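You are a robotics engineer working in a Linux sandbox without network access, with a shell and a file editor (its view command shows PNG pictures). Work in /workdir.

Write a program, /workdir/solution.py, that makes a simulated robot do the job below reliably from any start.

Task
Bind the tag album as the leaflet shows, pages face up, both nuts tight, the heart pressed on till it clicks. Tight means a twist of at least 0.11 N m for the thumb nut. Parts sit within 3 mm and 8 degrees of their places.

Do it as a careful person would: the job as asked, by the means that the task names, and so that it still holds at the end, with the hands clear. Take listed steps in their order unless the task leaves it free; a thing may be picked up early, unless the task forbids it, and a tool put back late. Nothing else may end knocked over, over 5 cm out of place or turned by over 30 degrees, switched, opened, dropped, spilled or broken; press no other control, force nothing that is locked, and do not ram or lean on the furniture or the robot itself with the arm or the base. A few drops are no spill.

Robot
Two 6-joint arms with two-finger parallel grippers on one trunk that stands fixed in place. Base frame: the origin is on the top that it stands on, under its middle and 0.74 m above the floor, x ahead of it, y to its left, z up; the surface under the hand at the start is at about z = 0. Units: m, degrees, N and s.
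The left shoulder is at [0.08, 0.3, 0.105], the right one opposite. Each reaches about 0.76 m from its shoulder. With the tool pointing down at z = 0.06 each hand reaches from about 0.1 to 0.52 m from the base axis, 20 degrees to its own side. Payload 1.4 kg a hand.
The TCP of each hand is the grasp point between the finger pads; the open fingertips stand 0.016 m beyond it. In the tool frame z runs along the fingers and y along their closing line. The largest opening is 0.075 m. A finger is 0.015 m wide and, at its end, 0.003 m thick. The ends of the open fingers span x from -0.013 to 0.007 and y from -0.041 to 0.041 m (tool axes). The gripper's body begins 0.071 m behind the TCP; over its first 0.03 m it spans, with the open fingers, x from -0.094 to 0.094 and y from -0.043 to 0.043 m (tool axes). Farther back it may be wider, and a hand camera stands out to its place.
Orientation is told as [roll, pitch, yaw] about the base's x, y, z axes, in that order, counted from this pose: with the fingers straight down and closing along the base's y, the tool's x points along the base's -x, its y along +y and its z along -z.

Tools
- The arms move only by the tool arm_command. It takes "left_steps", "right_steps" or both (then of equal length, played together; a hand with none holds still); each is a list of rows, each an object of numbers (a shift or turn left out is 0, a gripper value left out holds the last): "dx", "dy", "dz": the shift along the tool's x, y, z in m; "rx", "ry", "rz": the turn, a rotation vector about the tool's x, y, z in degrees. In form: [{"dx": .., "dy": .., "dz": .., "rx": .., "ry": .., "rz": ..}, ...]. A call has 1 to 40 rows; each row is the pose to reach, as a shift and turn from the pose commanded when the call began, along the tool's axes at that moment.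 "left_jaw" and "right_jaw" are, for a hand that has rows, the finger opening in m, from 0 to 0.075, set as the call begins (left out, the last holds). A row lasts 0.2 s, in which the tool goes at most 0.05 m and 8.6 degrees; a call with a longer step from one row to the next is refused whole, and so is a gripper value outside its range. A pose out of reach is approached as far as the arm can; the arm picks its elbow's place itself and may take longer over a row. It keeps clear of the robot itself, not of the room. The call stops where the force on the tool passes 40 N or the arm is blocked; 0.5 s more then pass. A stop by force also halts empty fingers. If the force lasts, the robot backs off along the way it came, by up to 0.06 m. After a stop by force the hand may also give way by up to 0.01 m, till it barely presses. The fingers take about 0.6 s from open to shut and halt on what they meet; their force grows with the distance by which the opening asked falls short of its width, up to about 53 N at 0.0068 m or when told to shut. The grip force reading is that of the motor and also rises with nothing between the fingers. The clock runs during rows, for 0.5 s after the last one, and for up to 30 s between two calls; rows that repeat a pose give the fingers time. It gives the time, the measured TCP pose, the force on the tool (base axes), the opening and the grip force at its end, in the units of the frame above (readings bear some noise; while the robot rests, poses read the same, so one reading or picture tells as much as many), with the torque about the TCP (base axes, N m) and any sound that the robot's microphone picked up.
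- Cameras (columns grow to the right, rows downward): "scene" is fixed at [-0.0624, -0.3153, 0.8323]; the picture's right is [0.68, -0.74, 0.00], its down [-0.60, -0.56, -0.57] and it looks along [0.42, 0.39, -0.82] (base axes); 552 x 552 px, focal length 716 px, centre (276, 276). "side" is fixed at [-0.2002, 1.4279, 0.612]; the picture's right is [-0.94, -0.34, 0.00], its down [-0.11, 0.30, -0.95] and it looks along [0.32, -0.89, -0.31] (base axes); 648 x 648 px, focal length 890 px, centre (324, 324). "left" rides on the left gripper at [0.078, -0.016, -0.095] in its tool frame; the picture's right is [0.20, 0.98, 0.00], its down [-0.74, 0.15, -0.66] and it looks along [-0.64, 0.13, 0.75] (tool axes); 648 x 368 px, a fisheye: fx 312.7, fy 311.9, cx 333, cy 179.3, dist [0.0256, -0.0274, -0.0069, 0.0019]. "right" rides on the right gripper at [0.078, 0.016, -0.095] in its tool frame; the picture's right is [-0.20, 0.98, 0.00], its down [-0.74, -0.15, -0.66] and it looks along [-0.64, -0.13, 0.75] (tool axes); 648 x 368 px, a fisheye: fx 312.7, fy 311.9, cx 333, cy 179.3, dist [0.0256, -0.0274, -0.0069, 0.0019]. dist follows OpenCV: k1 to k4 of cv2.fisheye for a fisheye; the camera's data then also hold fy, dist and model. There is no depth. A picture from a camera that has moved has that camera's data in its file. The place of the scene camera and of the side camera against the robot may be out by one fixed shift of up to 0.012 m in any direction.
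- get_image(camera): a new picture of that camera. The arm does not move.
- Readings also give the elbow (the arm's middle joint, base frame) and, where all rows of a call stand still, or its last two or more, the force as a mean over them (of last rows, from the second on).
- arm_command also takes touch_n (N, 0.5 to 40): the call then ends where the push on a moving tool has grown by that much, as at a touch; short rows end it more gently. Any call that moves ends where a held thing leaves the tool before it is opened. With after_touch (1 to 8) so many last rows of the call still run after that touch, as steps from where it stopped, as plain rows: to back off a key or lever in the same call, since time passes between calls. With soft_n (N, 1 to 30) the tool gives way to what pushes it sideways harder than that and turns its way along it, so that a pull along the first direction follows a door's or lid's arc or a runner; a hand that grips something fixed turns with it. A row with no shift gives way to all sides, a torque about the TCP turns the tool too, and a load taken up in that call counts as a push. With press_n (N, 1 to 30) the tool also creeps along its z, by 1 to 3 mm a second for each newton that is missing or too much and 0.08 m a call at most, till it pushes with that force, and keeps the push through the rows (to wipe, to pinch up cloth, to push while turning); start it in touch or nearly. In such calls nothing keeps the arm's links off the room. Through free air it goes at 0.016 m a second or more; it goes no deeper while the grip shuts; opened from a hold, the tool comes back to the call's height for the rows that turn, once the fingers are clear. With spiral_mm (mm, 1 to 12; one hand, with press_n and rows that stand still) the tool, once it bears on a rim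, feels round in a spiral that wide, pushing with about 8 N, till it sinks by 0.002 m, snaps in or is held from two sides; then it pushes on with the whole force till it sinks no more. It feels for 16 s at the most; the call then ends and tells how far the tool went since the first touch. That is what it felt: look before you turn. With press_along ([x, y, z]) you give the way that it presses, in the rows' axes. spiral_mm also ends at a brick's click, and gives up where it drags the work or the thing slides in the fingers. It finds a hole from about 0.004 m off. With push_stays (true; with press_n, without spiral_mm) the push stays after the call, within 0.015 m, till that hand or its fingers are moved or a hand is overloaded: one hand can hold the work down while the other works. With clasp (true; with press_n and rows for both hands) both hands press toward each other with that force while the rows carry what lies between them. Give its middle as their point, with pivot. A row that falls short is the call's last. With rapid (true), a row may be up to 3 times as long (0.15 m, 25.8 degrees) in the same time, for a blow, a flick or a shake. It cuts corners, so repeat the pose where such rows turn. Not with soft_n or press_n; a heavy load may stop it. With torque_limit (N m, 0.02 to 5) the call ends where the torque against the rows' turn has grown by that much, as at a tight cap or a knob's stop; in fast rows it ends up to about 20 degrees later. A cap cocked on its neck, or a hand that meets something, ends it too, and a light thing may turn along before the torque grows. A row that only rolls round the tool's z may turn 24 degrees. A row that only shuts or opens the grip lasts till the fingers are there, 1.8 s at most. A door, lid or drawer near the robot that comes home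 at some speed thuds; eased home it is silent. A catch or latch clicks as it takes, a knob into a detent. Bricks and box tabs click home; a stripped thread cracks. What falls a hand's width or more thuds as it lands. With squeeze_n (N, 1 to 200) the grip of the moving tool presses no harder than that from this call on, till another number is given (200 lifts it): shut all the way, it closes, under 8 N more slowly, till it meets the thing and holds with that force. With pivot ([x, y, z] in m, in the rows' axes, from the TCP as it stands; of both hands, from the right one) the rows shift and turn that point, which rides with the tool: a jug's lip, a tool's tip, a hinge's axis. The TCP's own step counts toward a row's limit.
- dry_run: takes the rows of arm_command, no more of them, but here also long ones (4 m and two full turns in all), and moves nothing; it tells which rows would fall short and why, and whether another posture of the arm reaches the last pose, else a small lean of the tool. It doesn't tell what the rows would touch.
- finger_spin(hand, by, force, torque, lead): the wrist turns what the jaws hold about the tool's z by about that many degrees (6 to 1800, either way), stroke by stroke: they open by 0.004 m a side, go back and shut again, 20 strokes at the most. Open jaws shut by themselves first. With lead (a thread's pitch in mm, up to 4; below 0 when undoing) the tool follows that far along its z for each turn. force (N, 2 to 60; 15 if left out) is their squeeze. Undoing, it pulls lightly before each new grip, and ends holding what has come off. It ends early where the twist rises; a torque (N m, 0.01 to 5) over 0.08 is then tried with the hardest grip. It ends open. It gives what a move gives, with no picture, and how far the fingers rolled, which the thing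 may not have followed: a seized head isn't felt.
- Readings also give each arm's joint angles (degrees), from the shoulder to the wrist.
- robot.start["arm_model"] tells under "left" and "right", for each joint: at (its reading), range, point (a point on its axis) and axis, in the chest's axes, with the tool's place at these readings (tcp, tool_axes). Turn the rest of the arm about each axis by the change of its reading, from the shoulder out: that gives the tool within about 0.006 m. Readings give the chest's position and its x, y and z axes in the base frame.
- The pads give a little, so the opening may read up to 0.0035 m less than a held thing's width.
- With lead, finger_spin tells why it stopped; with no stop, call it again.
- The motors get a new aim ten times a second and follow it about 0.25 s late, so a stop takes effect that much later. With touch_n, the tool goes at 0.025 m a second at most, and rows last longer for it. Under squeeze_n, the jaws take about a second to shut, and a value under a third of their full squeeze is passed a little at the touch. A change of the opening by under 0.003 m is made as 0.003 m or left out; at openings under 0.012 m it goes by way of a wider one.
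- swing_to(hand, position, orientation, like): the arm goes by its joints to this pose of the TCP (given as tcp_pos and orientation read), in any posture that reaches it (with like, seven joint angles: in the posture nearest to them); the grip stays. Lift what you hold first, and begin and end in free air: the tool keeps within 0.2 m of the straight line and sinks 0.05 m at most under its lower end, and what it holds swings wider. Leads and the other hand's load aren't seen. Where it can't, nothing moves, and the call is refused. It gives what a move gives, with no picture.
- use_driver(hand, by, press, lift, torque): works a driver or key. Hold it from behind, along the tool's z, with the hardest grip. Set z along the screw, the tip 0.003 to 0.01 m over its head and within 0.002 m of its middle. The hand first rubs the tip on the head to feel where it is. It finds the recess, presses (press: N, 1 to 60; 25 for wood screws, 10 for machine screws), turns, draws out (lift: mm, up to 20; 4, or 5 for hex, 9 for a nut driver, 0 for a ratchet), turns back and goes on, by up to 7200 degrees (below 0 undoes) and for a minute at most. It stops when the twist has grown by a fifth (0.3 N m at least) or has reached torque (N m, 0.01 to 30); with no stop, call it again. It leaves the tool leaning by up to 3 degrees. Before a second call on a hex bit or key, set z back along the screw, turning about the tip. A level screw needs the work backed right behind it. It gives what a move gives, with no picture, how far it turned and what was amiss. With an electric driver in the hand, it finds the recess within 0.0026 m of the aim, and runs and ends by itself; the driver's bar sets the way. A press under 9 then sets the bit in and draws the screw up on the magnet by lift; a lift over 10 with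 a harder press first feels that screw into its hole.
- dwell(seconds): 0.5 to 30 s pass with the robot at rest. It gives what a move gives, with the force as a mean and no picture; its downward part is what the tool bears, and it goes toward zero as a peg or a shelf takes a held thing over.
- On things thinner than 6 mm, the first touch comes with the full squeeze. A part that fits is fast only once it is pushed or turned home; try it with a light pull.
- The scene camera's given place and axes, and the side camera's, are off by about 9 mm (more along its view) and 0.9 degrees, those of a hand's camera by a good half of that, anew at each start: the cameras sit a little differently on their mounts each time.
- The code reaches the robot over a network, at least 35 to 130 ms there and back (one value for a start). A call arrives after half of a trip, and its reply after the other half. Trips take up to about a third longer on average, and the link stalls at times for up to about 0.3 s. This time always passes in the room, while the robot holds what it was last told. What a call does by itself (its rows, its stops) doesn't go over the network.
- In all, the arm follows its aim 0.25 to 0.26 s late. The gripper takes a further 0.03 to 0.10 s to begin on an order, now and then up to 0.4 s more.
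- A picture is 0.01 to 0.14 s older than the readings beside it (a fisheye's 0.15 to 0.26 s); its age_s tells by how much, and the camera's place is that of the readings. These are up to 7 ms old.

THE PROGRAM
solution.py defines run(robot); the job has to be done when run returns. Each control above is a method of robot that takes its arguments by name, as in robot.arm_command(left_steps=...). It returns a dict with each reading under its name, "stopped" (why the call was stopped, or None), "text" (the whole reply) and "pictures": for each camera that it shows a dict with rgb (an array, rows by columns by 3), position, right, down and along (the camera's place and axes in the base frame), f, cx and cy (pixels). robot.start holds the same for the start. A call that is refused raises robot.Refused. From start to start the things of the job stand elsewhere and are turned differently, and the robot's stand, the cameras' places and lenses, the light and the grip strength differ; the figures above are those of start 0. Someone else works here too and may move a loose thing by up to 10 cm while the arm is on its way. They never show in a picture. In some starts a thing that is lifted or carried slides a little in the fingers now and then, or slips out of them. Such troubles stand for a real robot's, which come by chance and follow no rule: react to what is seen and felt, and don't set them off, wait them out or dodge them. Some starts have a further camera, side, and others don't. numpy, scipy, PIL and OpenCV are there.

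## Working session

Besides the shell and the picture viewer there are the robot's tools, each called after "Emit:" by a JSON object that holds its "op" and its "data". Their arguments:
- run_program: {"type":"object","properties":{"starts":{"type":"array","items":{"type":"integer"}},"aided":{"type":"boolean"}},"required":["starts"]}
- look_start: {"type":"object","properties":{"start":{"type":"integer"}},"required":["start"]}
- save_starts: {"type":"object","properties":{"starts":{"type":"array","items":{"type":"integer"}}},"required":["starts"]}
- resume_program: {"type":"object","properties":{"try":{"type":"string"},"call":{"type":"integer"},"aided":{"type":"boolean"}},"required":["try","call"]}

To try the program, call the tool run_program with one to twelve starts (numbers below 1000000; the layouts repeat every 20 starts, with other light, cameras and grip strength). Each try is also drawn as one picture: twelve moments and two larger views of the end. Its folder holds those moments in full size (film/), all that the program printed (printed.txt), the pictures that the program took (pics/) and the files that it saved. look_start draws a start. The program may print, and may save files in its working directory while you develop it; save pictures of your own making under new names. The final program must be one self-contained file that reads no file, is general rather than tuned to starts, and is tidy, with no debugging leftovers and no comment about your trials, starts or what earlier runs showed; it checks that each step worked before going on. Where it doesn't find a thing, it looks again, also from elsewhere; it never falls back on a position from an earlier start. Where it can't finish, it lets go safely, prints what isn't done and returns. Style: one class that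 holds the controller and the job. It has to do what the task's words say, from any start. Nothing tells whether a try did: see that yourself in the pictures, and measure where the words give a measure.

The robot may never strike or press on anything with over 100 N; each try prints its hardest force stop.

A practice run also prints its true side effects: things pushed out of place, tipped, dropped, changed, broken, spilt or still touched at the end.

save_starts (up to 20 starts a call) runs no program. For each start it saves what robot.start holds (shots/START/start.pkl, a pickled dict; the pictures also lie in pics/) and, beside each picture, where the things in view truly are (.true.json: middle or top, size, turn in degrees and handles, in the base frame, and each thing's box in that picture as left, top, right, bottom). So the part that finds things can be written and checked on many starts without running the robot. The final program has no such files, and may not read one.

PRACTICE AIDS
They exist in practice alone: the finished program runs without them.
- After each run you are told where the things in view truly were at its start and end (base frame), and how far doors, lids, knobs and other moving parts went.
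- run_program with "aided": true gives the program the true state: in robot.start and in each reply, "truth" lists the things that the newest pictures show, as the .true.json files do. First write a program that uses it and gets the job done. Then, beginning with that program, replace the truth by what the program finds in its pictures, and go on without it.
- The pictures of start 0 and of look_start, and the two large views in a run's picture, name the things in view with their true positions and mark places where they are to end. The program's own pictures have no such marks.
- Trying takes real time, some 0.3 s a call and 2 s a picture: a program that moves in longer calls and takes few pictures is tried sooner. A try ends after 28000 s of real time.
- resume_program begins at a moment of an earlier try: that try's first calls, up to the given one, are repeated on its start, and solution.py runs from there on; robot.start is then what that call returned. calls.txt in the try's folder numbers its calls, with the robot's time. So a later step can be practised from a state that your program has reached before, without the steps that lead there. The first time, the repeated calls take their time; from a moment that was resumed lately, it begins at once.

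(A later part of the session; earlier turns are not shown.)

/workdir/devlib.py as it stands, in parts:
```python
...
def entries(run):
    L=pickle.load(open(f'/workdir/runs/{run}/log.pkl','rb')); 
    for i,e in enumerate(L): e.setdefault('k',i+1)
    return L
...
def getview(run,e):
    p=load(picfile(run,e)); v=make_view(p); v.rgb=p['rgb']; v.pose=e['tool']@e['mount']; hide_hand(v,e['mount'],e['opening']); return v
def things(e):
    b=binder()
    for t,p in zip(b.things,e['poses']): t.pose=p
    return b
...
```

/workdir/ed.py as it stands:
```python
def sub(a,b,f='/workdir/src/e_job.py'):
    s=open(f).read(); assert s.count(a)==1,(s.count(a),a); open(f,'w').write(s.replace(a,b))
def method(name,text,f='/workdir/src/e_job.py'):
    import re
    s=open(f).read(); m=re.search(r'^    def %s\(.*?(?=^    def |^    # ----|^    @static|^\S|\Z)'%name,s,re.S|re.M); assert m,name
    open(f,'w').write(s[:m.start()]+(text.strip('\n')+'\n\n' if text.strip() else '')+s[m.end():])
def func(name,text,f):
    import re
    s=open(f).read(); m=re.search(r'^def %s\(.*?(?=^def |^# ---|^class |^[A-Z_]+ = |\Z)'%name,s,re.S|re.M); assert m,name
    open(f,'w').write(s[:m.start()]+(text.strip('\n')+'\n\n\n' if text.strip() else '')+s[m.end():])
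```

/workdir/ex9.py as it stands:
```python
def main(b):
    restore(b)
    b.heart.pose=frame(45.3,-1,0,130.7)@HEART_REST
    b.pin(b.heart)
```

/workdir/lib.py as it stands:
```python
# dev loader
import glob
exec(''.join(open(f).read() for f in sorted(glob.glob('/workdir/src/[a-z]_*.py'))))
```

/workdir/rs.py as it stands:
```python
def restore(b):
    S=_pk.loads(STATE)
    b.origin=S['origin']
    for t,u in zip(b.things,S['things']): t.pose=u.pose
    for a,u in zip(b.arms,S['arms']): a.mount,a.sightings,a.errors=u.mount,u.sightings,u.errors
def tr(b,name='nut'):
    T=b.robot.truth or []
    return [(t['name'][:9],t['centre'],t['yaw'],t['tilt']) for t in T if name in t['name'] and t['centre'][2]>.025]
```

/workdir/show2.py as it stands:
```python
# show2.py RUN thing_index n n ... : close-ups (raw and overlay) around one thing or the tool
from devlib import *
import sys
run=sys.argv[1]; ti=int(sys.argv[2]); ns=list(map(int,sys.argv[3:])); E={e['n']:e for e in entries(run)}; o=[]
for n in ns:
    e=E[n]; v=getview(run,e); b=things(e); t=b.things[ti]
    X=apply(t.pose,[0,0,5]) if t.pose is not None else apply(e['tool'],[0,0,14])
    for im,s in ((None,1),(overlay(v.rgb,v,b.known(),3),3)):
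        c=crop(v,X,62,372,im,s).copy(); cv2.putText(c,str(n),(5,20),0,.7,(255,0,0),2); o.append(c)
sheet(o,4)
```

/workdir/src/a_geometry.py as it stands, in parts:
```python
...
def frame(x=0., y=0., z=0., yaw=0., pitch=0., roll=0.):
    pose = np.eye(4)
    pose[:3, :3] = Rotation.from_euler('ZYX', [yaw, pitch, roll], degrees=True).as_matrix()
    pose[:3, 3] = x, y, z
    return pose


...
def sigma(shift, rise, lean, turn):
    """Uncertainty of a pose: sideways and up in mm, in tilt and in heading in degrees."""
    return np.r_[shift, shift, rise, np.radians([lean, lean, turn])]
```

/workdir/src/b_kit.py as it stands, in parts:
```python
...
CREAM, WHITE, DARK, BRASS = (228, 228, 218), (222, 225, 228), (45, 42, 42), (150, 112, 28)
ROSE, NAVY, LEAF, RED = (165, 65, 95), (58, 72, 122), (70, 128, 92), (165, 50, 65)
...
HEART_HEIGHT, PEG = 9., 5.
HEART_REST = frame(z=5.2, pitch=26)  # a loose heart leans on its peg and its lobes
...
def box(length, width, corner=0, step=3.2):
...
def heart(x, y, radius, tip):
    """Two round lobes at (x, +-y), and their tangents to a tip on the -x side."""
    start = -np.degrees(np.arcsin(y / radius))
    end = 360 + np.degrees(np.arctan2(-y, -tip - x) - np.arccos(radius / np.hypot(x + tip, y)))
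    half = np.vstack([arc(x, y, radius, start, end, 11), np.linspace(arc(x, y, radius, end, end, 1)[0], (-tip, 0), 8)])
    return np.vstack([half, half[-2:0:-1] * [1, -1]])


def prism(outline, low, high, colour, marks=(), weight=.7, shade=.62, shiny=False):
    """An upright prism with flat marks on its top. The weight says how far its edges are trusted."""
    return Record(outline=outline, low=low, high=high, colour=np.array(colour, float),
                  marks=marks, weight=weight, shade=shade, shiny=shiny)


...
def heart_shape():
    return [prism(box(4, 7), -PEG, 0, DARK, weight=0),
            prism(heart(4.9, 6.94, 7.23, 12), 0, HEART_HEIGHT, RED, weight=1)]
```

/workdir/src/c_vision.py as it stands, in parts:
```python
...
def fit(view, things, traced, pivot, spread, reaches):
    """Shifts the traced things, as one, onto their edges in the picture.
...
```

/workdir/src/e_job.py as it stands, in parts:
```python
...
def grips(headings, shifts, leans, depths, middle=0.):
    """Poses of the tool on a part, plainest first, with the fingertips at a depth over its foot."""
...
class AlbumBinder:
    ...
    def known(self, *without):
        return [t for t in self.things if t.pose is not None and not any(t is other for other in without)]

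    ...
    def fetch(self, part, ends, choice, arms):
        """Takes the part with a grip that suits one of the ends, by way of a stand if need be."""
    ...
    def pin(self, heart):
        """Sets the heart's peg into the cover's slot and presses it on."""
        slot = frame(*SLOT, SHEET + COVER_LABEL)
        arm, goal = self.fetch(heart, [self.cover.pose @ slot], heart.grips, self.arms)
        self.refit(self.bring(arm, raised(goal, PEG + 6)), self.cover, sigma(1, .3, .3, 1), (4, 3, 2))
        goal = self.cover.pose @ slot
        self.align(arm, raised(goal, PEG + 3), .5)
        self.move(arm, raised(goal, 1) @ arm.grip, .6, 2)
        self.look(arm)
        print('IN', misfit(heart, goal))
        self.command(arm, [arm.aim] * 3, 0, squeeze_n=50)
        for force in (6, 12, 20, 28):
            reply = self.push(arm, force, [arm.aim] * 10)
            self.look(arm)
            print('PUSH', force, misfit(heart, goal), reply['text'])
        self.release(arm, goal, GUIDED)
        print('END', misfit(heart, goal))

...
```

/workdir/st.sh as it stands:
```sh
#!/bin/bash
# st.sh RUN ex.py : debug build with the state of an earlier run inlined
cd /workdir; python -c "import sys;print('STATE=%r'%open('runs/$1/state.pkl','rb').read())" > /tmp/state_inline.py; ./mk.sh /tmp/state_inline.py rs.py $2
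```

Emit:
{"op": "resume_program", "data": {"try": "026_start0", "call": 557, "aided": true}}

```text
start 0: the program ran to its end; ended at 1517 s after 48 calls; force stops 0; side effects: album heart is still touched; picture: runs/028_start0/film.png
truly, at the start (base frame, m): spine strip middle [0.307, -0.045, 0.021], turned 0.0 degrees; album page middle [0.377, 0.27, 0.022], turned -90.0 degrees; spine strip middle [0.307, -0.091, 0.021], turned 0.0 degrees; album page middle [0.277, 0.27, 0.022], turned -90.0 degrees; spine strip middle [0.307, -0.137, 0.021], turned 0.0 degrees; album page middle [0.472, 0.27, 0.022], turned -90.0 degrees; spine strip middle [0.307, -0.183, 0.021], turned 0.0 degrees; album front cover middle [0.467, -0.125, 0.023], turned -90.0 degrees; thumb nut middle [0.415, -0.004, 0.017], turned -146.0 degrees; thumb nut middle [0.505, 0.083, 0.017], turned 89.0 degrees; heart brad middle [0.417, 0.07, 0.018], turned 41.0 degrees; folded teal t-shirt middle [0.332, -0.334, 0.03], turned -89.0 degrees; folded teal t-shirt middle [0.338, -0.329, 0.01], turned -91.0 degrees; yellow t-shirt middle [0.364, 0.483, 0.037], its own corners (two of the hem, then the upper outer ends) [[0.378, 0.434, 0.005], [0.318, 0.452, 0.006], [0.277, 0.481, 0.005], [0.377, 0.518, 0.006]], the middle of its top edge [0.318, 0.465, 0.051], 18% lying open; t-shirt basket middle [0.352, 0.48, 0.033], turned 0.0 degrees; album kit board middle [0.372, 0.07, 0.01], turned -90.0 degrees
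truly, at the end (base frame, m): spine strip middle [0.356, 0.07, 0.015], turned -90.0 degrees; album page middle [0.337, 0.07, 0.021], turned -90.0 degrees; spine strip middle [0.356, 0.07, 0.022], turned -91.0 degrees; album page middle [0.337, 0.071, 0.028], turned -90.0 degrees; spine strip middle [0.356, 0.07, 0.029], turned 89.0 degrees; album page middle [0.337, 0.071, 0.035], turned -91.0 degrees; spine strip middle [0.356, 0.071, 0.036], turned 89.0 degrees; album front cover middle [0.337, 0.071, 0.043], turned -91.0 degrees; thumb nut middle [0.356, 0.03, 0.047], turned 178.0 degrees; thumb nut middle [0.356, 0.11, 0.047], turned -106.0 degrees; heart brad middle [0.329, 0.04, 0.05], turned -89.0 degrees; album back cover middle [0.337, 0.07, 0.029], turned -90.0 degrees; album kit board middle [0.372, 0.07, 0.01], turned -90.0 degrees; yellow t-shirt middle [0.364, 0.483, 0.037], its own corners (two of the hem, then the upper outer ends) [[0.378, 0.434, 0.005], [0.318, 0.452, 0.006], [0.277, 0.481, 0.005], [0.377, 0.518, 0.006]], the middle of its top edge [0.318, 0.465, 0.051], 18% lying open; t-shirt basket middle [0.352, 0.48, 0.033], turned 0.0 degrees; album leaflet middle [0.638, 0.053, 0.133], turned -91.0 degrees
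.06   0.21]
    refit heart share 0.72 vis 22 [-44.95 -31.83  57.93] [0.19 0.51 0.06] vs [ 1.06 -0.84  0.93]
  look 33 right True tcp [-49.39 -31.7   78.32] err [-1.05 -0.65  0.01] [-0.11  0.1   0.27]
    refit front cover share 0.76 vis 95 [-35.47   0.01  28.05] [-0.98  0.07  0.03] vs [-0.46 -0.99  0.55]
    refit heart share 0.72 vis 23 [-43.71 -29.8   44.98] [-1.29 -0.14  1.23] vs [ 1.29 -0.85 -0.02]
  look 35 right True tcp [-48.24 -29.86  65.38] err [ 0.26  0.05 -0.12] [-0.03 -0.13 -0.14]
    refit heart share 0.71 vis 22 [-45.88 -31.35  45.3 ] [-0.76  0.56  0.27] vs [ 1.14 -0.36  0.3 ]
  look 37 right True tcp [-50.3  -31.23  65.74] err [-0.36  0.13  0.04] [0.08 0.07 0.15]
    refit heart share 0.73 vis 22 [-45.13 -30.44  46.19] [-1.08  0.34  0.41] vs [ 0.88 -0.45  0.19]
  look 39 right True tcp [-49.57 -30.34  66.6 ] err [-0.35  0.44  0.27] [-0.02 -0.02  0.03]
    refit heart share 0.72 vis 23 [-45.14 -31.94  43.5 ] [-0.82  0.1   0.21] vs [ 0.87 -0.95  0.5 ]
  look 41 right True tcp [-49.56 -31.76  63.95] err [-0.22 -0.04 -0.5 ] [-0.03  0.01  0.01]
    refit heart share 0.74 vis 23 [-44.24 -30.34  44.87] [-1.15  0.41  0.61] vs [ 0.78 -0.37  0.87]
  look 43 right True tcp [-48.72 -30.27  65.29] err [ 0.45 -0.24  0.3 ] [ 0.04  0.05 -0.01]
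    refit heart share 0.55 vis 21 [-43.06 -30.41  39.09] [-1.16 -0.15  0.75] 
    refit heart share 0.61 vis 21 [-43.36 -30.75  39.26] [-0.29 -0.58 -0.31] vs [ 0.62 -0.74  0.26]
  look 45 right True tcp [-47.69 -30.41  59.51] err [-0.02  0.12 -0.2 ] [-0.04 -0.11 -0.08]
IN (np.float64(1.2212835071477601), np.float64(2.435297780957786))
    refit heart share 0.54 vis 21 [-42.54 -30.56  37.73] [0.01 0.27 0.01] 
    refit heart share 0.24 vis 17 [-42.41 -30.56  40.64] [ 0.29 10.2  -0.15] 
  look 48 right False tcp [-47.07 -30.23  57.92] err [-0.02  0.06  0.33] [-0.01 -0.1   0.09]
Traceback (most recent call last):
  File "solution.py", line 1364, in run
    try: main(b)
         ~~~~^^^
  File "solution.py", line 1379, in main
    b.pin(b.heart)
    ~~~~~^^^^^^^^^
  File "solution.py", line 1280, in pin
    self.look(arm)
    ~~~~~~~~~^^^^^
  File "solution.py", line 1337, in look
    v=super().look(arm,unsure); ok=True; return v
  File "solution.py", line 891, in look
    self.check_grip(arm, view)
    ~~~~~~~~~~~~~~~^^^^^^^^^^^
  File "solution.py", line 898, in check_grip
    raise Setback(f'the {part.name} has shifted in the fingers')
<run_path>.Setback: the heart has shifted in the fingers

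cpu 6.993322422 t 1516.5
```

```bash
cd /workdir; cat runs/028_start0/printed.txt | grep -v '^right_\|^chest\|^left_el\|^left_j\|^left j\|^right j'| cut -c1-200
```

```text
TAKE 8 heart left grip [-1.14  0.   18.51] [180.  26.   0.]
  look 10 left True tcp [40.46  4.63 45.04] err [-0.23 -0.14 -0.28] [0.03 0.08 0.01]
    refit heart share 0.81 vis 30 [46.2  -0.94  5.77] [130.68  26.31  -0.28] vs [ 0.62 -0.27  0.56]
  look 12 left True tcp [41.26  3.6  22.59] err [ 0.01 -0.21 -0.06] [ 0.01  0.03 -0.11]
    refit heart share 0.72 vis 31 [46.1  -0.85  5.88] [131.17  25.99  -0.13] vs [ 0.52 -0.2   0.67]
    refit heart share 0.66 vis 20 [46.   -0.41 28.6 ] [130.7   26.07  -0.05] vs [0.42 0.26 1.39]
  look 15 left True tcp [41.69  4.14 45.17] err [-0.1   0.12  0.27] [-0.06 -0.1   0.06]
  held: opening 27.0 grip [-1.66  0.28 17.64] [-179.78   25.76    0.29]
   [17 arm_command] stopped in row 4 (left hand): the force on the tool changed by as much as was asked; the commanded pose now lies on the row's line, as far along as the tool got | left joints allow
  look 20 left True tcp [ 48.97 -80.86  68.9 ] err [ 0.15 -0.45  0.35] [-0.11  0.11  0.07]
    refit heart share 0.88 vis 33 [ 43.95 -84.61   5.42] [45.26 25.79 -0.03] vs [0.56 0.01 0.22]
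TAKE 24 heart right grip [-3.81  0.   18.67] [  0. -39.   0.]
  look 26 right True tcp [ 47.51 -82.2   47.78] err [ 1.41 -0.82 -0.07] [0.05 0.06 0.16]
    refit heart share 0.85 vis 33 [ 44.34 -84.45   5.14] [45.47 25.75  0.02] vs [ 0.95  0.17 -0.06]
  look 28 right True tcp [ 47.2  -80.57  23.71] err [-0.31  0.5  -0.04] [-0.06  0.11  0.07]
    refit heart share 0.66 vis 33 [ 44.84 -84.38   4.95] [45.09 25.83 -0.37] vs [ 1.44  0.24 -0.25]
    refit heart share 0.87 vis 23 [ 44.05 -84.01  26.97] [45.42 25.83  0.21] vs [ 0.66  0.61 -0.23]
  look 31 right True tcp [ 47.32 -80.44  47.25] err [-0.19  0.26 -0.17] [ 0.1  -0.1   0.13]
  held: opening 27.0 grip [-4.5  -0.11 20.55] [  0.3  -39.06   0.21]
    refit heart share 0.72 vis 22 [-44.95 -31.83  57.93] [0.19 0.51 0.06] vs [ 1.06 -0.84  0.93]
  look 33 right True tcp [-49.39 -31.7   78.32] err [-1.05 -0.65  0.01] [-0.11  0.1   0.27]
    refit front cover share 0.76 vis 95 [-35.47   0.01  28.05] [-0.98  0.07  0.03] vs [-0.46 -0.99  0.55]
    refit heart share 0.72 vis 23 [-43.71 -29.8   44.98] [-1.29 -0.14  1.23] vs [ 1.29 -0.85 -0.02]
  look 35 right True tcp [-48.24 -29.86  65.38] err [ 0.26  0.05 -0.12] [-0.03 -0.13 -0.14]
    refit heart share 0.71 vis 22 [-45.88 -31.35  45.3 ] [-0.76  0.56  0.27] vs [ 1.14 -0.36  0.3 ]
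  look 37 right True tcp [-50.3  -31.23  65.74] err [-0.36  0.13  0.04] [0.08 0.07 0.15]
    refit heart share 0.73 vis 22 [-45.13 -30.44  46.19] [-1.08  0.34  0.41] vs [ 0.88 -0.45  0.19]
  look 39 right True tcp [-49.57 -30.34  66.6 ] err [-0.35  0.44  0.27] [-0.02 -0.02  0.03]
    refit heart share 0.72 vis 23 [-45.14 -31.94  43.5 ] [-0.82  0.1   0.21] vs [ 0.87 -0.95  0.5 ]
  look 41 right True tcp [-49.56 -31.76  63.95] err [-0.22 -0.04 -0.5 ] [-0.03  0.01  0.01]
    refit heart share 0.74 vis 23 [-44.24 -30.34  44.87] [-1.15  0.41  0.61] vs [ 0.78 -0.37  0.87]
  look 43 right True tcp [-48.72 -30.27  65.29] err [ 0.45 -0.24  0.3 ] [ 0.04  0.05 -0.01]
    refit heart share 0.55 vis 21 [-43.06 -30.41  39.09] [-1.16 -0.15  0.75] 
    refit heart share 0.61 vis 21 [-43.36 -30.75  39.26] [-0.29 -0.58 -0.31] vs [ 0.62 -0.74  0.26]
  look 45 right True tcp [-47.69 -30.41  59.51] err [-0.02  0.12 -0.2 ] [-0.04 -0.11 -0.08]
IN (np.float64(1.2212835071477601), np.float64(2.435297780957786))
    refit heart share 0.54 vis 21 [-42.54 -30.56  37.73] [0.01 0.27 0.01] 
    refit heart share 0.24 vis 17 [-42.41 -30.56  40.64] [ 0.29 10.2  -0.15] 
  look 48 right False tcp [-47.07 -30.23  57.92] err [-0.02  0.06  0.33] [-0.01 -0.1   0.09]
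Traceback (most recent call last):
  File "solution.py", line 1364, in run
    try: main(b)
         ~~~~^^^
  File "solution.py", line 1379, in main
    b.pin(b.heart)
    ~~~~~^^^^^^^^^
  File "solution.py", line 1280, in pin
    self.look(arm)
    ~~~~~~~~~^^^^^
  File "solution.py", line 1337, in look
    v=super().look(arm,unsure); ok=True; return v
  File "solution.py", line 891, in look
    self.check_grip(arm, view)
    ~~~~~~~~~~~~~~~^^^^^^^^^^^
  File "solution.py", line 898, in check_grip
    raise Setback(f'the {part.name} has shifted in the fingers')
<run_path>.Setback: the heart has shifted in the fingers

cpu 6.993322422 t 1516.5
```

```bash
cd /workdir; python show2.py 028_start0 15 12 28 33 43 45 48
```

```text
(no output)
```

View /workdir/v/a.png

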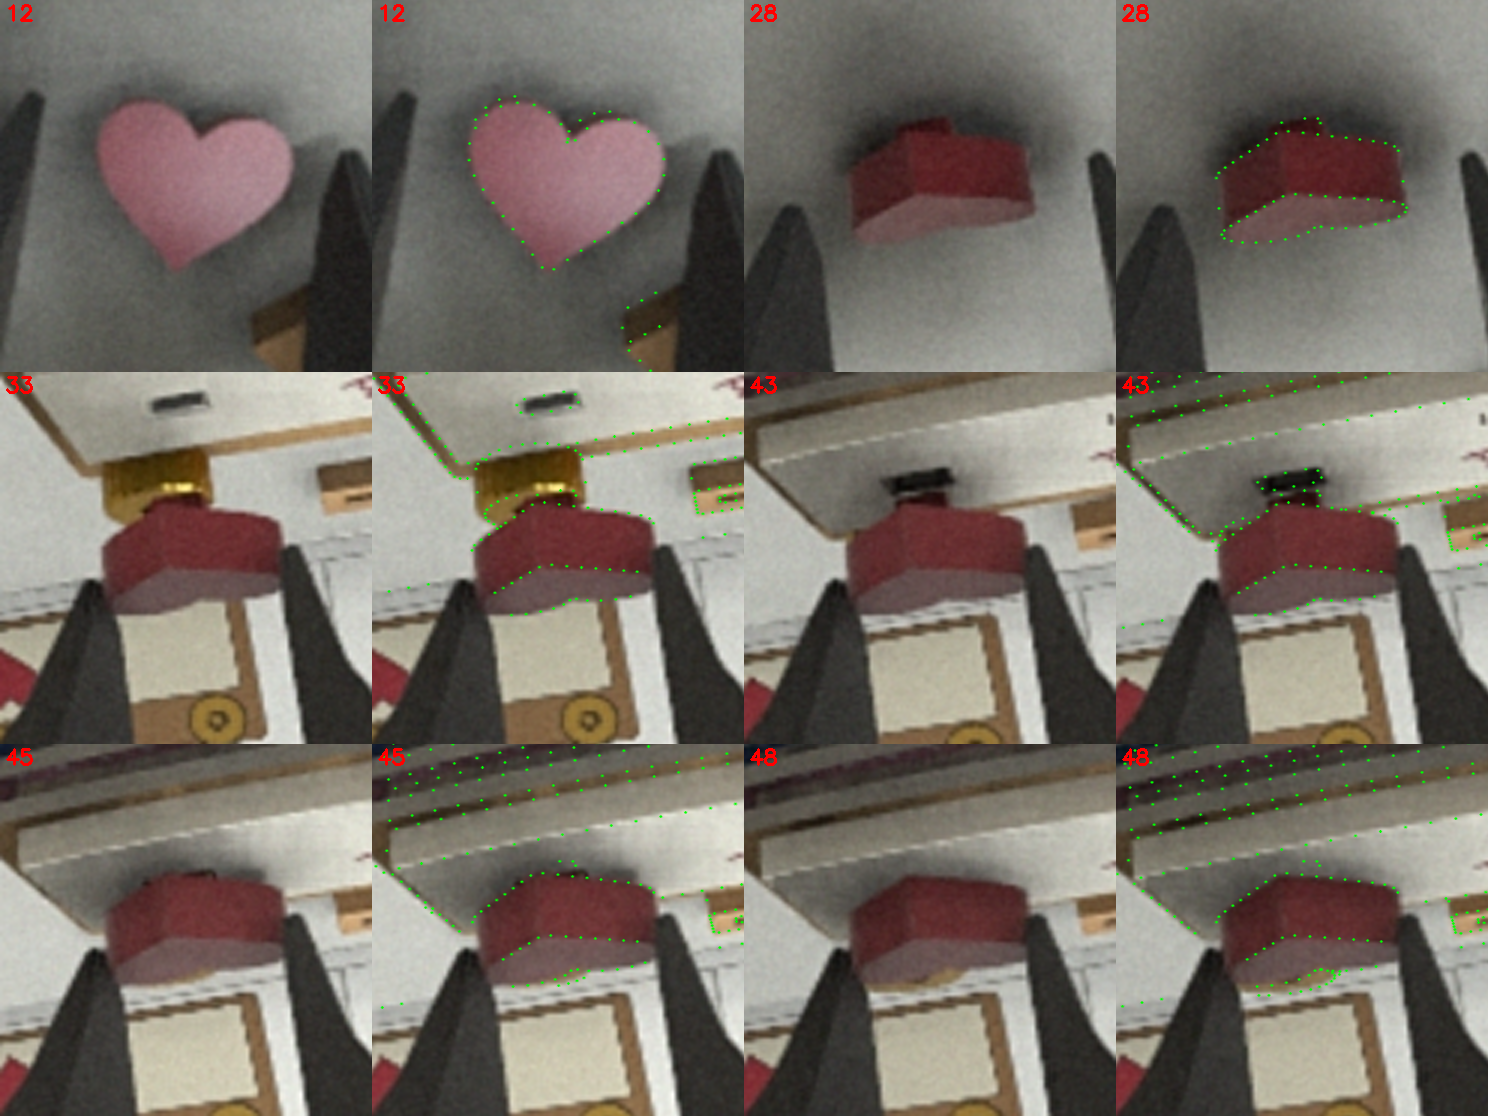

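```bash
cd /workdir; cat > t12.py <<'E'
from devlib import *
import lib
from scipy.optimize import minimize
D=[]
for run,ns in (('026_start0',[288]),('027_start0',[10]),('028_start0',[10,12,15,20,26,28,31,33,35,43,45])):
    E={e['n']:e for e in entries(run)}
    for n in ns:
        e=E[n]; b=things(e); p=b.heart
        if p.pose is None: p.pose=frame(46.2,-1,0.5,130.7)@HEART_REST
        D.append((getview(run,e),b,p,e['held'] is not None,p.pose,n))
R={}
_solve=lib.solve
def spy(*a,**k):
    s,m=_solve(*a,**k); R['m']=m; R['w']=a[5]; return s,m
lib.solve=spy
def score(a,show=False):
    x,y,r,tip,h=a; tot=[]
    for v,b,p,held,pose,n in D:
        p.shape=[prism(box(4,7),-PEG,0,DARK,weight=0),prism(heart(x,y,r,tip),0,h,RED,weight=1,shiny=True)]; p.pose=pose
        s,ag,vis=fit(v,b.known(),[p],p.pose,sigma(3,3,1,3),(4,2.5,2)); m,w=R['m'],R['w']
        tot.append(np.sqrt((w*np.minimum(m**2,1.5)).sum()/w.sum()))
        if show: print(n,'%.2f'%(ag/vis)[0],'%.0f'%vis[0],'rms %.2f'%tot[-1],(inv(pose)@s@pose)[:3,3])
    return np.mean(tot)
a0=np.array([4.9,6.94,7.23,12,9]); print(score(a0,True))
f=lambda z:score([4.9,*z])
r=minimize(f,a0[1:],method='Nelder-Mead',options=dict(maxfev=90,initial_simplex=np.vstack([a0[1:],a0[1:]+np.diag([-.25,.25,.5,.4])])))
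print(r.x,score([4.9,*r.x],True))
E
time python t12.py
```

```text
288 0.85 30 rms 0.40 [-0.41  0.1   1.59]
10 0.86 30 rms 0.40 [-0.58 -0.52  1.87]
10 0.86 30 rms 0.32 [0.19 0.23 1.72]
12 0.78 30 rms 0.50 [0.21 0.12 0.92]
15 0.67 18 rms 0.59 [0.2  0.24 1.07]
20 0.88 33 rms 0.39 [ 0.01 -0.03 -0.11]
26 0.94 30 rms 0.30 [ 0.58 -0.07 -0.24]
28 0.70 31 rms 0.40 [ 0.07 -0.02 -0.02]
31 0.97 21 rms 0.27 [-0.23 -0.3   0.23]
33 0.93 18 rms 0.30 [ 0.02 -0.29  0.14]
35 0.97 17 rms 0.28 [-0.1  -0.11  0.18]
43 0.96 18 rms 0.39 [ 0.34 -0.33 -0.01]
45 0.90 13 rms 0.32 [-0.19  0.02  0.03]
0.3736362073572227
288 0.85 30 rms 0.35 [-0.43  0.13  2.51]
10 0.85 30 rms 0.35 [-0.5  -0.39  2.85]
10 0.86 30 rms 0.35 [0.25 0.33 2.56]
12 0.78 29 rms 0.50 [0.33 0.21 1.59]
15 0.67 19 rms 0.63 [0.36 0.33 1.85]
20 0.88 32 rms 0.35 [0.03 0.05 0.77]
26 0.93 31 rms 0.30 [ 0.15  0.01 -0.11]
28 0.70 31 rms 0.38 [-0.18  0.04 -0.01]
31 0.98 21 rms 0.24 [-0.27 -0.3   0.19]
33 0.93 18 rms 0.26 [ 0.04 -0.27  0.09]
35 0.97 17 rms 0.30 [-0.09 -0.16  0.12]
43 0.97 18 rms 0.38 [ 0.36 -0.29 -0.05]
45 0.91 13 rms 0.32 [-0.17  0.02 -0.01]
[ 6.91  7.17 11.89  9.05] 0.3612120140899023
real	0m58.144s
user	0m58.137s
sys	0m0.111s
```

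```bash
cd /workdir; python - <<'E'
from ed import *
sub("HEART_HEIGHT, RED, weight=1)]","HEART_HEIGHT, RED, weight=1, shiny=True)]",'src/b_kit.py')
sub("prism(box(4, 7), -PEG, 0, DARK, weight=0)","prism(box(4, 7), -PEG, 0, np.multiply(RED, .6), weight=0)",'src/b_kit.py')
sub("arm, goal = self.fetch(heart, [self.cover.pose @ slot], heart.grips, self.arms)","arm, goal = self.fetch(heart, [self.cover.pose @ slot], heart.grips[:10], self.arms)")
E
./st.sh 026_start0 ex9.py
```

```text
1379 solution.py
```

Emit:
{"op": "resume_program", "data": {"try": "026_start0", "call": 557, "aided": true}}

```text
start 0: the program ran to its end; ended at 1532 s after 59 calls; force stops 0; side effects: album front is still touched; picture: runs/029_start0/film.png
truly, at the start (base frame, m): spine strip middle [0.307, -0.045, 0.021], turned 0.0 degrees; album page middle [0.377, 0.27, 0.022], turned -90.0 degrees; spine strip middle [0.307, -0.091, 0.021], turned 0.0 degrees; album page middle [0.277, 0.27, 0.022], turned -90.0 degrees; spine strip middle [0.307, -0.137, 0.021], turned 0.0 degrees; album page middle [0.472, 0.27, 0.022], turned -90.0 degrees; spine strip middle [0.307, -0.183, 0.021], turned 0.0 degrees; album front cover middle [0.467, -0.125, 0.023], turned -90.0 degrees; thumb nut middle [0.415, -0.004, 0.017], turned -146.0 degrees; thumb nut middle [0.505, 0.083, 0.017], turned 89.0 degrees; heart brad middle [0.417, 0.07, 0.018], turned 41.0 degrees; folded teal t-shirt middle [0.332, -0.334, 0.03], turned -89.0 degrees; folded teal t-shirt middle [0.338, -0.329, 0.01], turned -91.0 degrees; yellow t-shirt middle [0.364, 0.483, 0.037], its own corners (two of the hem, then the upper outer ends) [[0.378, 0.434, 0.005], [0.318, 0.452, 0.006], [0.277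, 0.481, 0.005], [0.377, 0.518, 0.006]], the middle of its top edge [0.318, 0.465, 0.051], 18% lying open; t-shirt basket middle [0.352, 0.48, 0.033], turned 0.0 degrees; album kit board middle [0.372, 0.07, 0.01], turned -90.0 degrees
truly, at the end (base frame, m): album page middle [0.337, 0.07, 0.021], turned -90.0 degrees; album page middle [0.337, 0.071, 0.028], turned -90.0 degrees; album page middle [0.337, 0.071, 0.035], turned -91.0 degrees; album front cover middle [0.337, 0.07, 0.043], turned -91.0 degrees; thumb nut middle [0.356, 0.03, 0.047], turned 178.0 degrees; thumb nut middle [0.356, 0.11, 0.047], turned -106.0 degrees; heart brad middle [0.328, 0.04, 0.049], turned -91.0 degrees; album back cover middle [0.337, 0.07, 0.029], turned -90.0 degrees; album kit board middle [0.372, 0.07, 0.01], turned -90.0 degrees; folded teal t-shirt middle [0.332, -0.334, 0.03], turned -89.0 degrees; folded teal t-shirt middle [0.338, -0.329, 0.01], turned -91.0 degrees; album leaflet middle [0.638, 0.053, 0.133], turned -91.0 degrees; yellow t-shirt middle [0.364, 0.483, 0.037], its own corners (two of the hem, then the upper outer ends) [[0.378, 0.434, 0.005], [0.318, 0.452, 0.006], [0.277, 0.481, 0.005], [0.377, 0.518, 0.006]], the middle of its top edge [0.318, 0.465, 0.051], 18% lying open; t-shirt basket middle [0.352, 0.48, 0.033], turned 0.0 degrees
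41.99 -30.12  35.99] [-0.53 -0.69 -0.34] vs [ 1.99 -0.11 -0.01]
  look 54 left True tcp [-43.14 -30.57  55.3 ] err [-0.53 -0.65  0.99] [-0.03 -0.12 -0.19]
PUSH 20 (np.float64(2.590409527257938), np.float64(-0.9676535438593383)) t: 1522.4
left_tcp_pos: [0.3309, 0.0387, 0.0654]
left_orientation: [-2.0, -28.0, 1.3]
left_force: [-4.3, 1.0, 18.5]
left_mean force: [-3.72, 1.29, 18.08]
left_wrist_torque: [0.26, 0.12, 0.08]
left_gripper_width: 0.0265
left_grasp_force: 52.1
left_joint angles: [47.9, 12.0, 0.0, 105.8, 41.6, 109.5, 45.2]
left_elbow: [0.1099, 0.2441, 0.3631]
right_tcp_pos: [0.2698, -0.39, 0.1649]
right_orientation: [0.0, -12.0, -15.2]
right_force: [0.1, 0.1, 0.3]
right_mean force: [0.04, -0.15, 0.04]
right_wrist_torque: [-0.01, -0.01, -0.03]
right_gripper_width: 0.0675
right_grasp_force: 0.0
right_joint angles: [-23.0, -10.2, 0.0, 103.8, 74.5, 88.4, -7.6]
right_elbow: [0.0348, -0.2901, 0.3651]
left joints allow a turn about the tool's z of: [170.0, -70.0]
chest position: [0.0, -0.0001, 0.1051]
chest axes: [[1.0, 0.0, 0.0002], [0.0, 1.0, 0.0], [-0.0002, 0.0, 1.0]]
heard: snap
    refit heart share 0.92 vis 15 [-41.69 -30.11  35.82] [-0.94 -1.3  -0.53] vs [ 2.27 -0.09 -0.18]
  look 56 left True tcp [-43.4  -30.42  55.  ] err [0.65 0.2  4.24] [-0.4  -0.46 -0.01]
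PUSH 28 (np.float64(2.8011329792981385), np.float64(-0.9861852783705238)) t: 1525.4
left_tcp_pos: [0.33, 0.0385, 0.0609]
left_orientation: [-2.3, -29.1, 1.3]
left_force: [-9.3, 4.5, 26.2]
left_mean force: [-7.29, 3.5, 25.31]
left_wrist_torque: [0.32, 0.15, 0.15]
left_gripper_width: 0.0265
left_grasp_force: 51.2
left_joint angles: [48.3, 11.4, 0.0, 107.8, 39.2, 110.1, 45.2]
left_elbow: [0.1081, 0.2459, 0.3639]
right_tcp_pos: [0.2698, -0.39, 0.1649]
right_orientation: [0.0, -12.0, -15.2]
right_force: [0.7, -0.1, 0.6]
right_mean force: [-0.03, 0.13, 0.06]
right_wrist_torque: [-0.01, -0.02, -0.04]
right_gripper_width: 0.0675
right_grasp_force: 0.1
right_joint angles: [-23.0, -10.2, 0.0, 103.8, 74.5, 88.4, -7.6]
right_elbow: [0.0348, -0.2901, 0.3651]
left joints allow a turn about the tool's z of: [170.0, -70.0]
chest position: [0.0, -0.0001, 0.1051]
chest axes: [[1.0, 0.0, 0.0003], [0.0, 1.0, 0.0], [-0.0003, 0.0, 1.0]]
  look 59 left True tcp [-42.78 -36.68  54.05] err [-1.03 -0.26 -4.97] [ 0.39  0.51 -0.04]
    refit heart share 0.89 vis 17 [-44.36 -30.54  37.48] [-1.01  1.38 -0.85] vs [-0.31 -0.51  1.48]
END (np.float64(0.19074851732981374), np.float64(0.7543655904459712))
cpu 9.421475902 t 1532.0
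```

```bash
cd /workdir; cat runs/029_start0/printed.txt | grep -v '^chest\|_elbow\|_joint a\| joints allow\|_orient\|torque\|^t:'| cut -c1-200
```

```text
TAKE 10 heart left grip [ 1.85  0.   18.88] [180.  13.   0.]
  look 12 left True tcp [39.67  6.39 44.59] err [ 1.   -0.55 -0.71] [0.   0.27 0.25]
    refit heart share 0.85 vis 31 [45.65 -1.24  5.34] [131.42  25.88   0.76] vs [ 0.09 -0.57  0.14]
  look 14 left True tcp [38.43  5.06 22.16] err [-0.39 -0.19  0.07] [-0.25 -0.15 -0.11]
    refit heart share 0.84 vis 30 [45.81 -1.31  5.32] [130.61  25.61   0.82] vs [ 0.27 -0.64  0.13]
  look 16 left True tcp [39.12  5.95 22.32] err [-0.29 -0.46  0.07] [ 0.13 -0.07 -0.08]
    refit heart share 0.83 vis 30 [46.08 -1.34  5.34] [131.66  25.59   1.49] vs [ 0.54 -0.66  0.14]
  look 18 left True tcp [39.66  5.84 23.04] err [-0.45 -0.2   0.32] [ 0.07 -0.05 -0.01]
    refit heart share 0.83 vis 30 [46.17 -1.43  5.27] [130.94  25.66   1.44] vs [ 0.64 -0.74  0.07]
  look 20 left True tcp [39.85  6.8  20.45] err [0.18 0.02 0.  ] [ 0.05 -0.02 -0.01]
    refit heart share 0.82 vis 30 [46.15 -1.45  5.3 ] [131.05  25.53   1.77] vs [ 0.63 -0.76  0.1 ]
    refit heart share 0.92 vis 17 [46.93 -1.28 27.02] [130.73  23.39   1.3 ] vs [ 0.44 -0.65 -0.14]
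  look 24 left True tcp [41.09  6.02 43.16] err [ 0.51  0.14 -0.19] [-0.03  0.02 -0.07]
  held: opening 27.0 grip [ 1.37  0.02 18.77] [179.91  13.     0.08]
  look 29 left True tcp [53.64 91.51 57.35] err [1.26 0.21 0.09] [ 0.02 -0.11 -0.03]
    refit heart share 0.94 vis 29 [46.74 83.93  4.95] [44.87 26.03  0.09] vs [-0.63 -0.45 -0.25]
TAKE 31 heart left grip [-1.14  0.   19.69] [  0. -26.   0.]
  look 34 left True tcp [51.57 89.43 49.73] err [-0.39 -0.11  0.55] [ 0.05 -0.1   0.04]
    refit heart share 0.90 vis 27 [47.31 84.61  4.41] [46.02 25.93  0.53] vs [-0.07  0.23 -0.79]
  look 36 left True tcp [53.33 90.3  21.95] err [ 0.32 -0.09  0.06] [-0.05 -0.01 -0.04]
    refit heart share 0.77 vis 26 [47.5  84.73  4.29] [45.   25.4  -0.55] vs [ 0.1   0.35 -0.91]
    refit heart share 0.98 vis 17 [48.2  84.73 26.65] [45.4  25.71 -0.32] vs [ 0.8   0.36 -0.54]
  look 39 left True tcp [54.19 90.27 44.32] err [-0.22  0.41 -0.22] [ 0.03  0.13 -0.07]
  held: opening 27.0 grip [-0.33 -0.21 19.63] [  0.53 -25.51   0.7 ]
    refit heart share 0.66 vis 14 [-43.24 -32.05  56.14] [-0.49  0.63 -0.3 ] vs [ 1.78 -0.04  0.14]
  look 41 left True tcp [-43.51 -32.32  75.65] err [ 0.32 -0.64 -0.59] [-0.1  -0.05 -0.07]
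    refit front cover share 0.77 vis 88 [-35.3    0.27  28.  ] [-1.02 -0.07  0.02] vs [-0.31 -0.73  0.5 ]
    refit heart share 0.92 vis 14 [-45.3  -30.19  44.1 ] [-0.72 -0.01  0.61] vs [ 1.7  -0.21  0.1 ]
  look 43 left True tcp [-45.54 -30.79  63.61] err [-0.4  -0.53 -0.08] [-0.03  0.03 -0.08]
    refit heart share 0.95 vis 14 [-44.9  -30.06  44.78] [-0.62 -0.1   0.66] vs [ 1.09 -0.09 -0.22]
  look 45 left True tcp [-45.15 -30.66  64.32] err [-0.21 -0.15  0.  ] [ 0.03 -0.01  0.03]
    refit heart share 0.91 vis 15 [-43.04 -30.08  39.49] [-0.41 -0.22 -0.01] vs [ 1.95 -0.08 -0.51]
  look 47 left True tcp [-43.47 -30.58  58.94] err [0.38 0.23 0.23] [0.01 0.   0.09]
IN (np.float64(1.4280959678604668), np.float64(2.7129183523073124))
    refit heart share 0.89 vis 15 [-42.19 -30.58  37.2 ] [-0.28  0.19  0.42] vs [1.82 0.41 0.2 ]
  look 50 left True tcp [-42.65 -31.08  56.62] err [0.42 0.63 0.29] [-0.02 -0.02  0.07]
PUSH 6 (np.float64(2.286490250335674), np.float64(0.39936679576091194)) t: 1516.2
left_tcp_pos: [0.3307, 0.0376, 0.0683]
left_force: [1.0, -1.5, 6.8]
left_mean force: [0.24, -0.66, 5.88]
left_gripper_width: 0.0265
left_grasp_force: 51.6
right_tcp_pos: [0.2698, -0.3901, 0.1649]
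right_force: [-0.6, 0.1, -0.1]
right_mean force: [-0.1, -0.16, -0.14]
right_gripper_width: 0.0675
right_grasp_force: 0.1
    refit heart share 0.90 vis 15 [-41.87 -30.63  37.11] [-0.33 -0.44 -0.32] vs [1.11 0.38 0.11]
  look 52 left True tcp [-42.54 -31.05  56.5 ] err [-0.07 -0.11  0.59] [-0.01 -0.02 -0.04]
PUSH 12 (np.float64(2.616446654251782), np.float64(0.29798829295256724)) t: 1519.3
left_tcp_pos: [0.3309, 0.0377, 0.0676]
left_force: [-0.4, -0.6, 12.1]
left_mean force: [-0.67, -0.28, 12.01]
left_gripper_width: 0.0265
left_grasp_force: 51.2
right_tcp_pos: [0.2698, -0.3901, 0.1649]
right_force: [0.6, 0.2, 0.0]
right_mean force: [0.17, -0.17, 0.01]
right_gripper_width: 0.0675
right_grasp_force: 0.1
    refit heart share 0.92 vis 15 [-41.99 -30.12  35.99] [-0.53 -0.69 -0.34] vs [ 1.99 -0.11 -0.01]
  look 54 left True tcp [-43.14 -30.57  55.3 ] err [-0.53 -0.65  0.99] [-0.03 -0.12 -0.19]
PUSH 20 (np.float64(2.590409527257938), np.float64(-0.9676535438593383)) t: 1522.4
left_tcp_pos: [0.3309, 0.0387, 0.0654]
left_force: [-4.3, 1.0, 18.5]
left_mean force: [-3.72, 1.29, 18.08]
left_gripper_width: 0.0265
left_grasp_force: 52.1
right_tcp_pos: [0.2698, -0.39, 0.1649]
right_force: [0.1, 0.1, 0.3]
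right_mean force: [0.04, -0.15, 0.04]
right_gripper_width: 0.0675
right_grasp_force: 0.0
heard: snap
    refit heart share 0.92 vis 15 [-41.69 -30.11  35.82] [-0.94 -1.3  -0.53] vs [ 2.27 -0.09 -0.18]
  look 56 left True tcp [-43.4  -30.42  55.  ] err [0.65 0.2  4.24] [-0.4  -0.46 -0.01]
PUSH 28 (np.float64(2.8011329792981385), np.float64(-0.9861852783705238)) t: 1525.4
left_tcp_pos: [0.33, 0.0385, 0.0609]
left_force: [-9.3, 4.5, 26.2]
left_mean force: [-7.29, 3.5, 25.31]
left_gripper_width: 0.0265
left_grasp_force: 51.2
right_tcp_pos: [0.2698, -0.39, 0.1649]
right_force: [0.7, -0.1, 0.6]
right_mean force: [-0.03, 0.13, 0.06]
right_gripper_width: 0.0675
right_grasp_force: 0.1
  look 59 left True tcp [-42.78 -36.68  54.05] err [-1.03 -0.26 -4.97] [ 0.39  0.51 -0.04]
    refit heart share 0.89 vis 17 [-44.36 -30.54  37.48] [-1.01  1.38 -0.85] vs [-0.31 -0.51  1.48]
END (np.float64(0.19074851732981374), np.float64(0.7543655904459712))
cpu 9.421475902 t 1532.0
```

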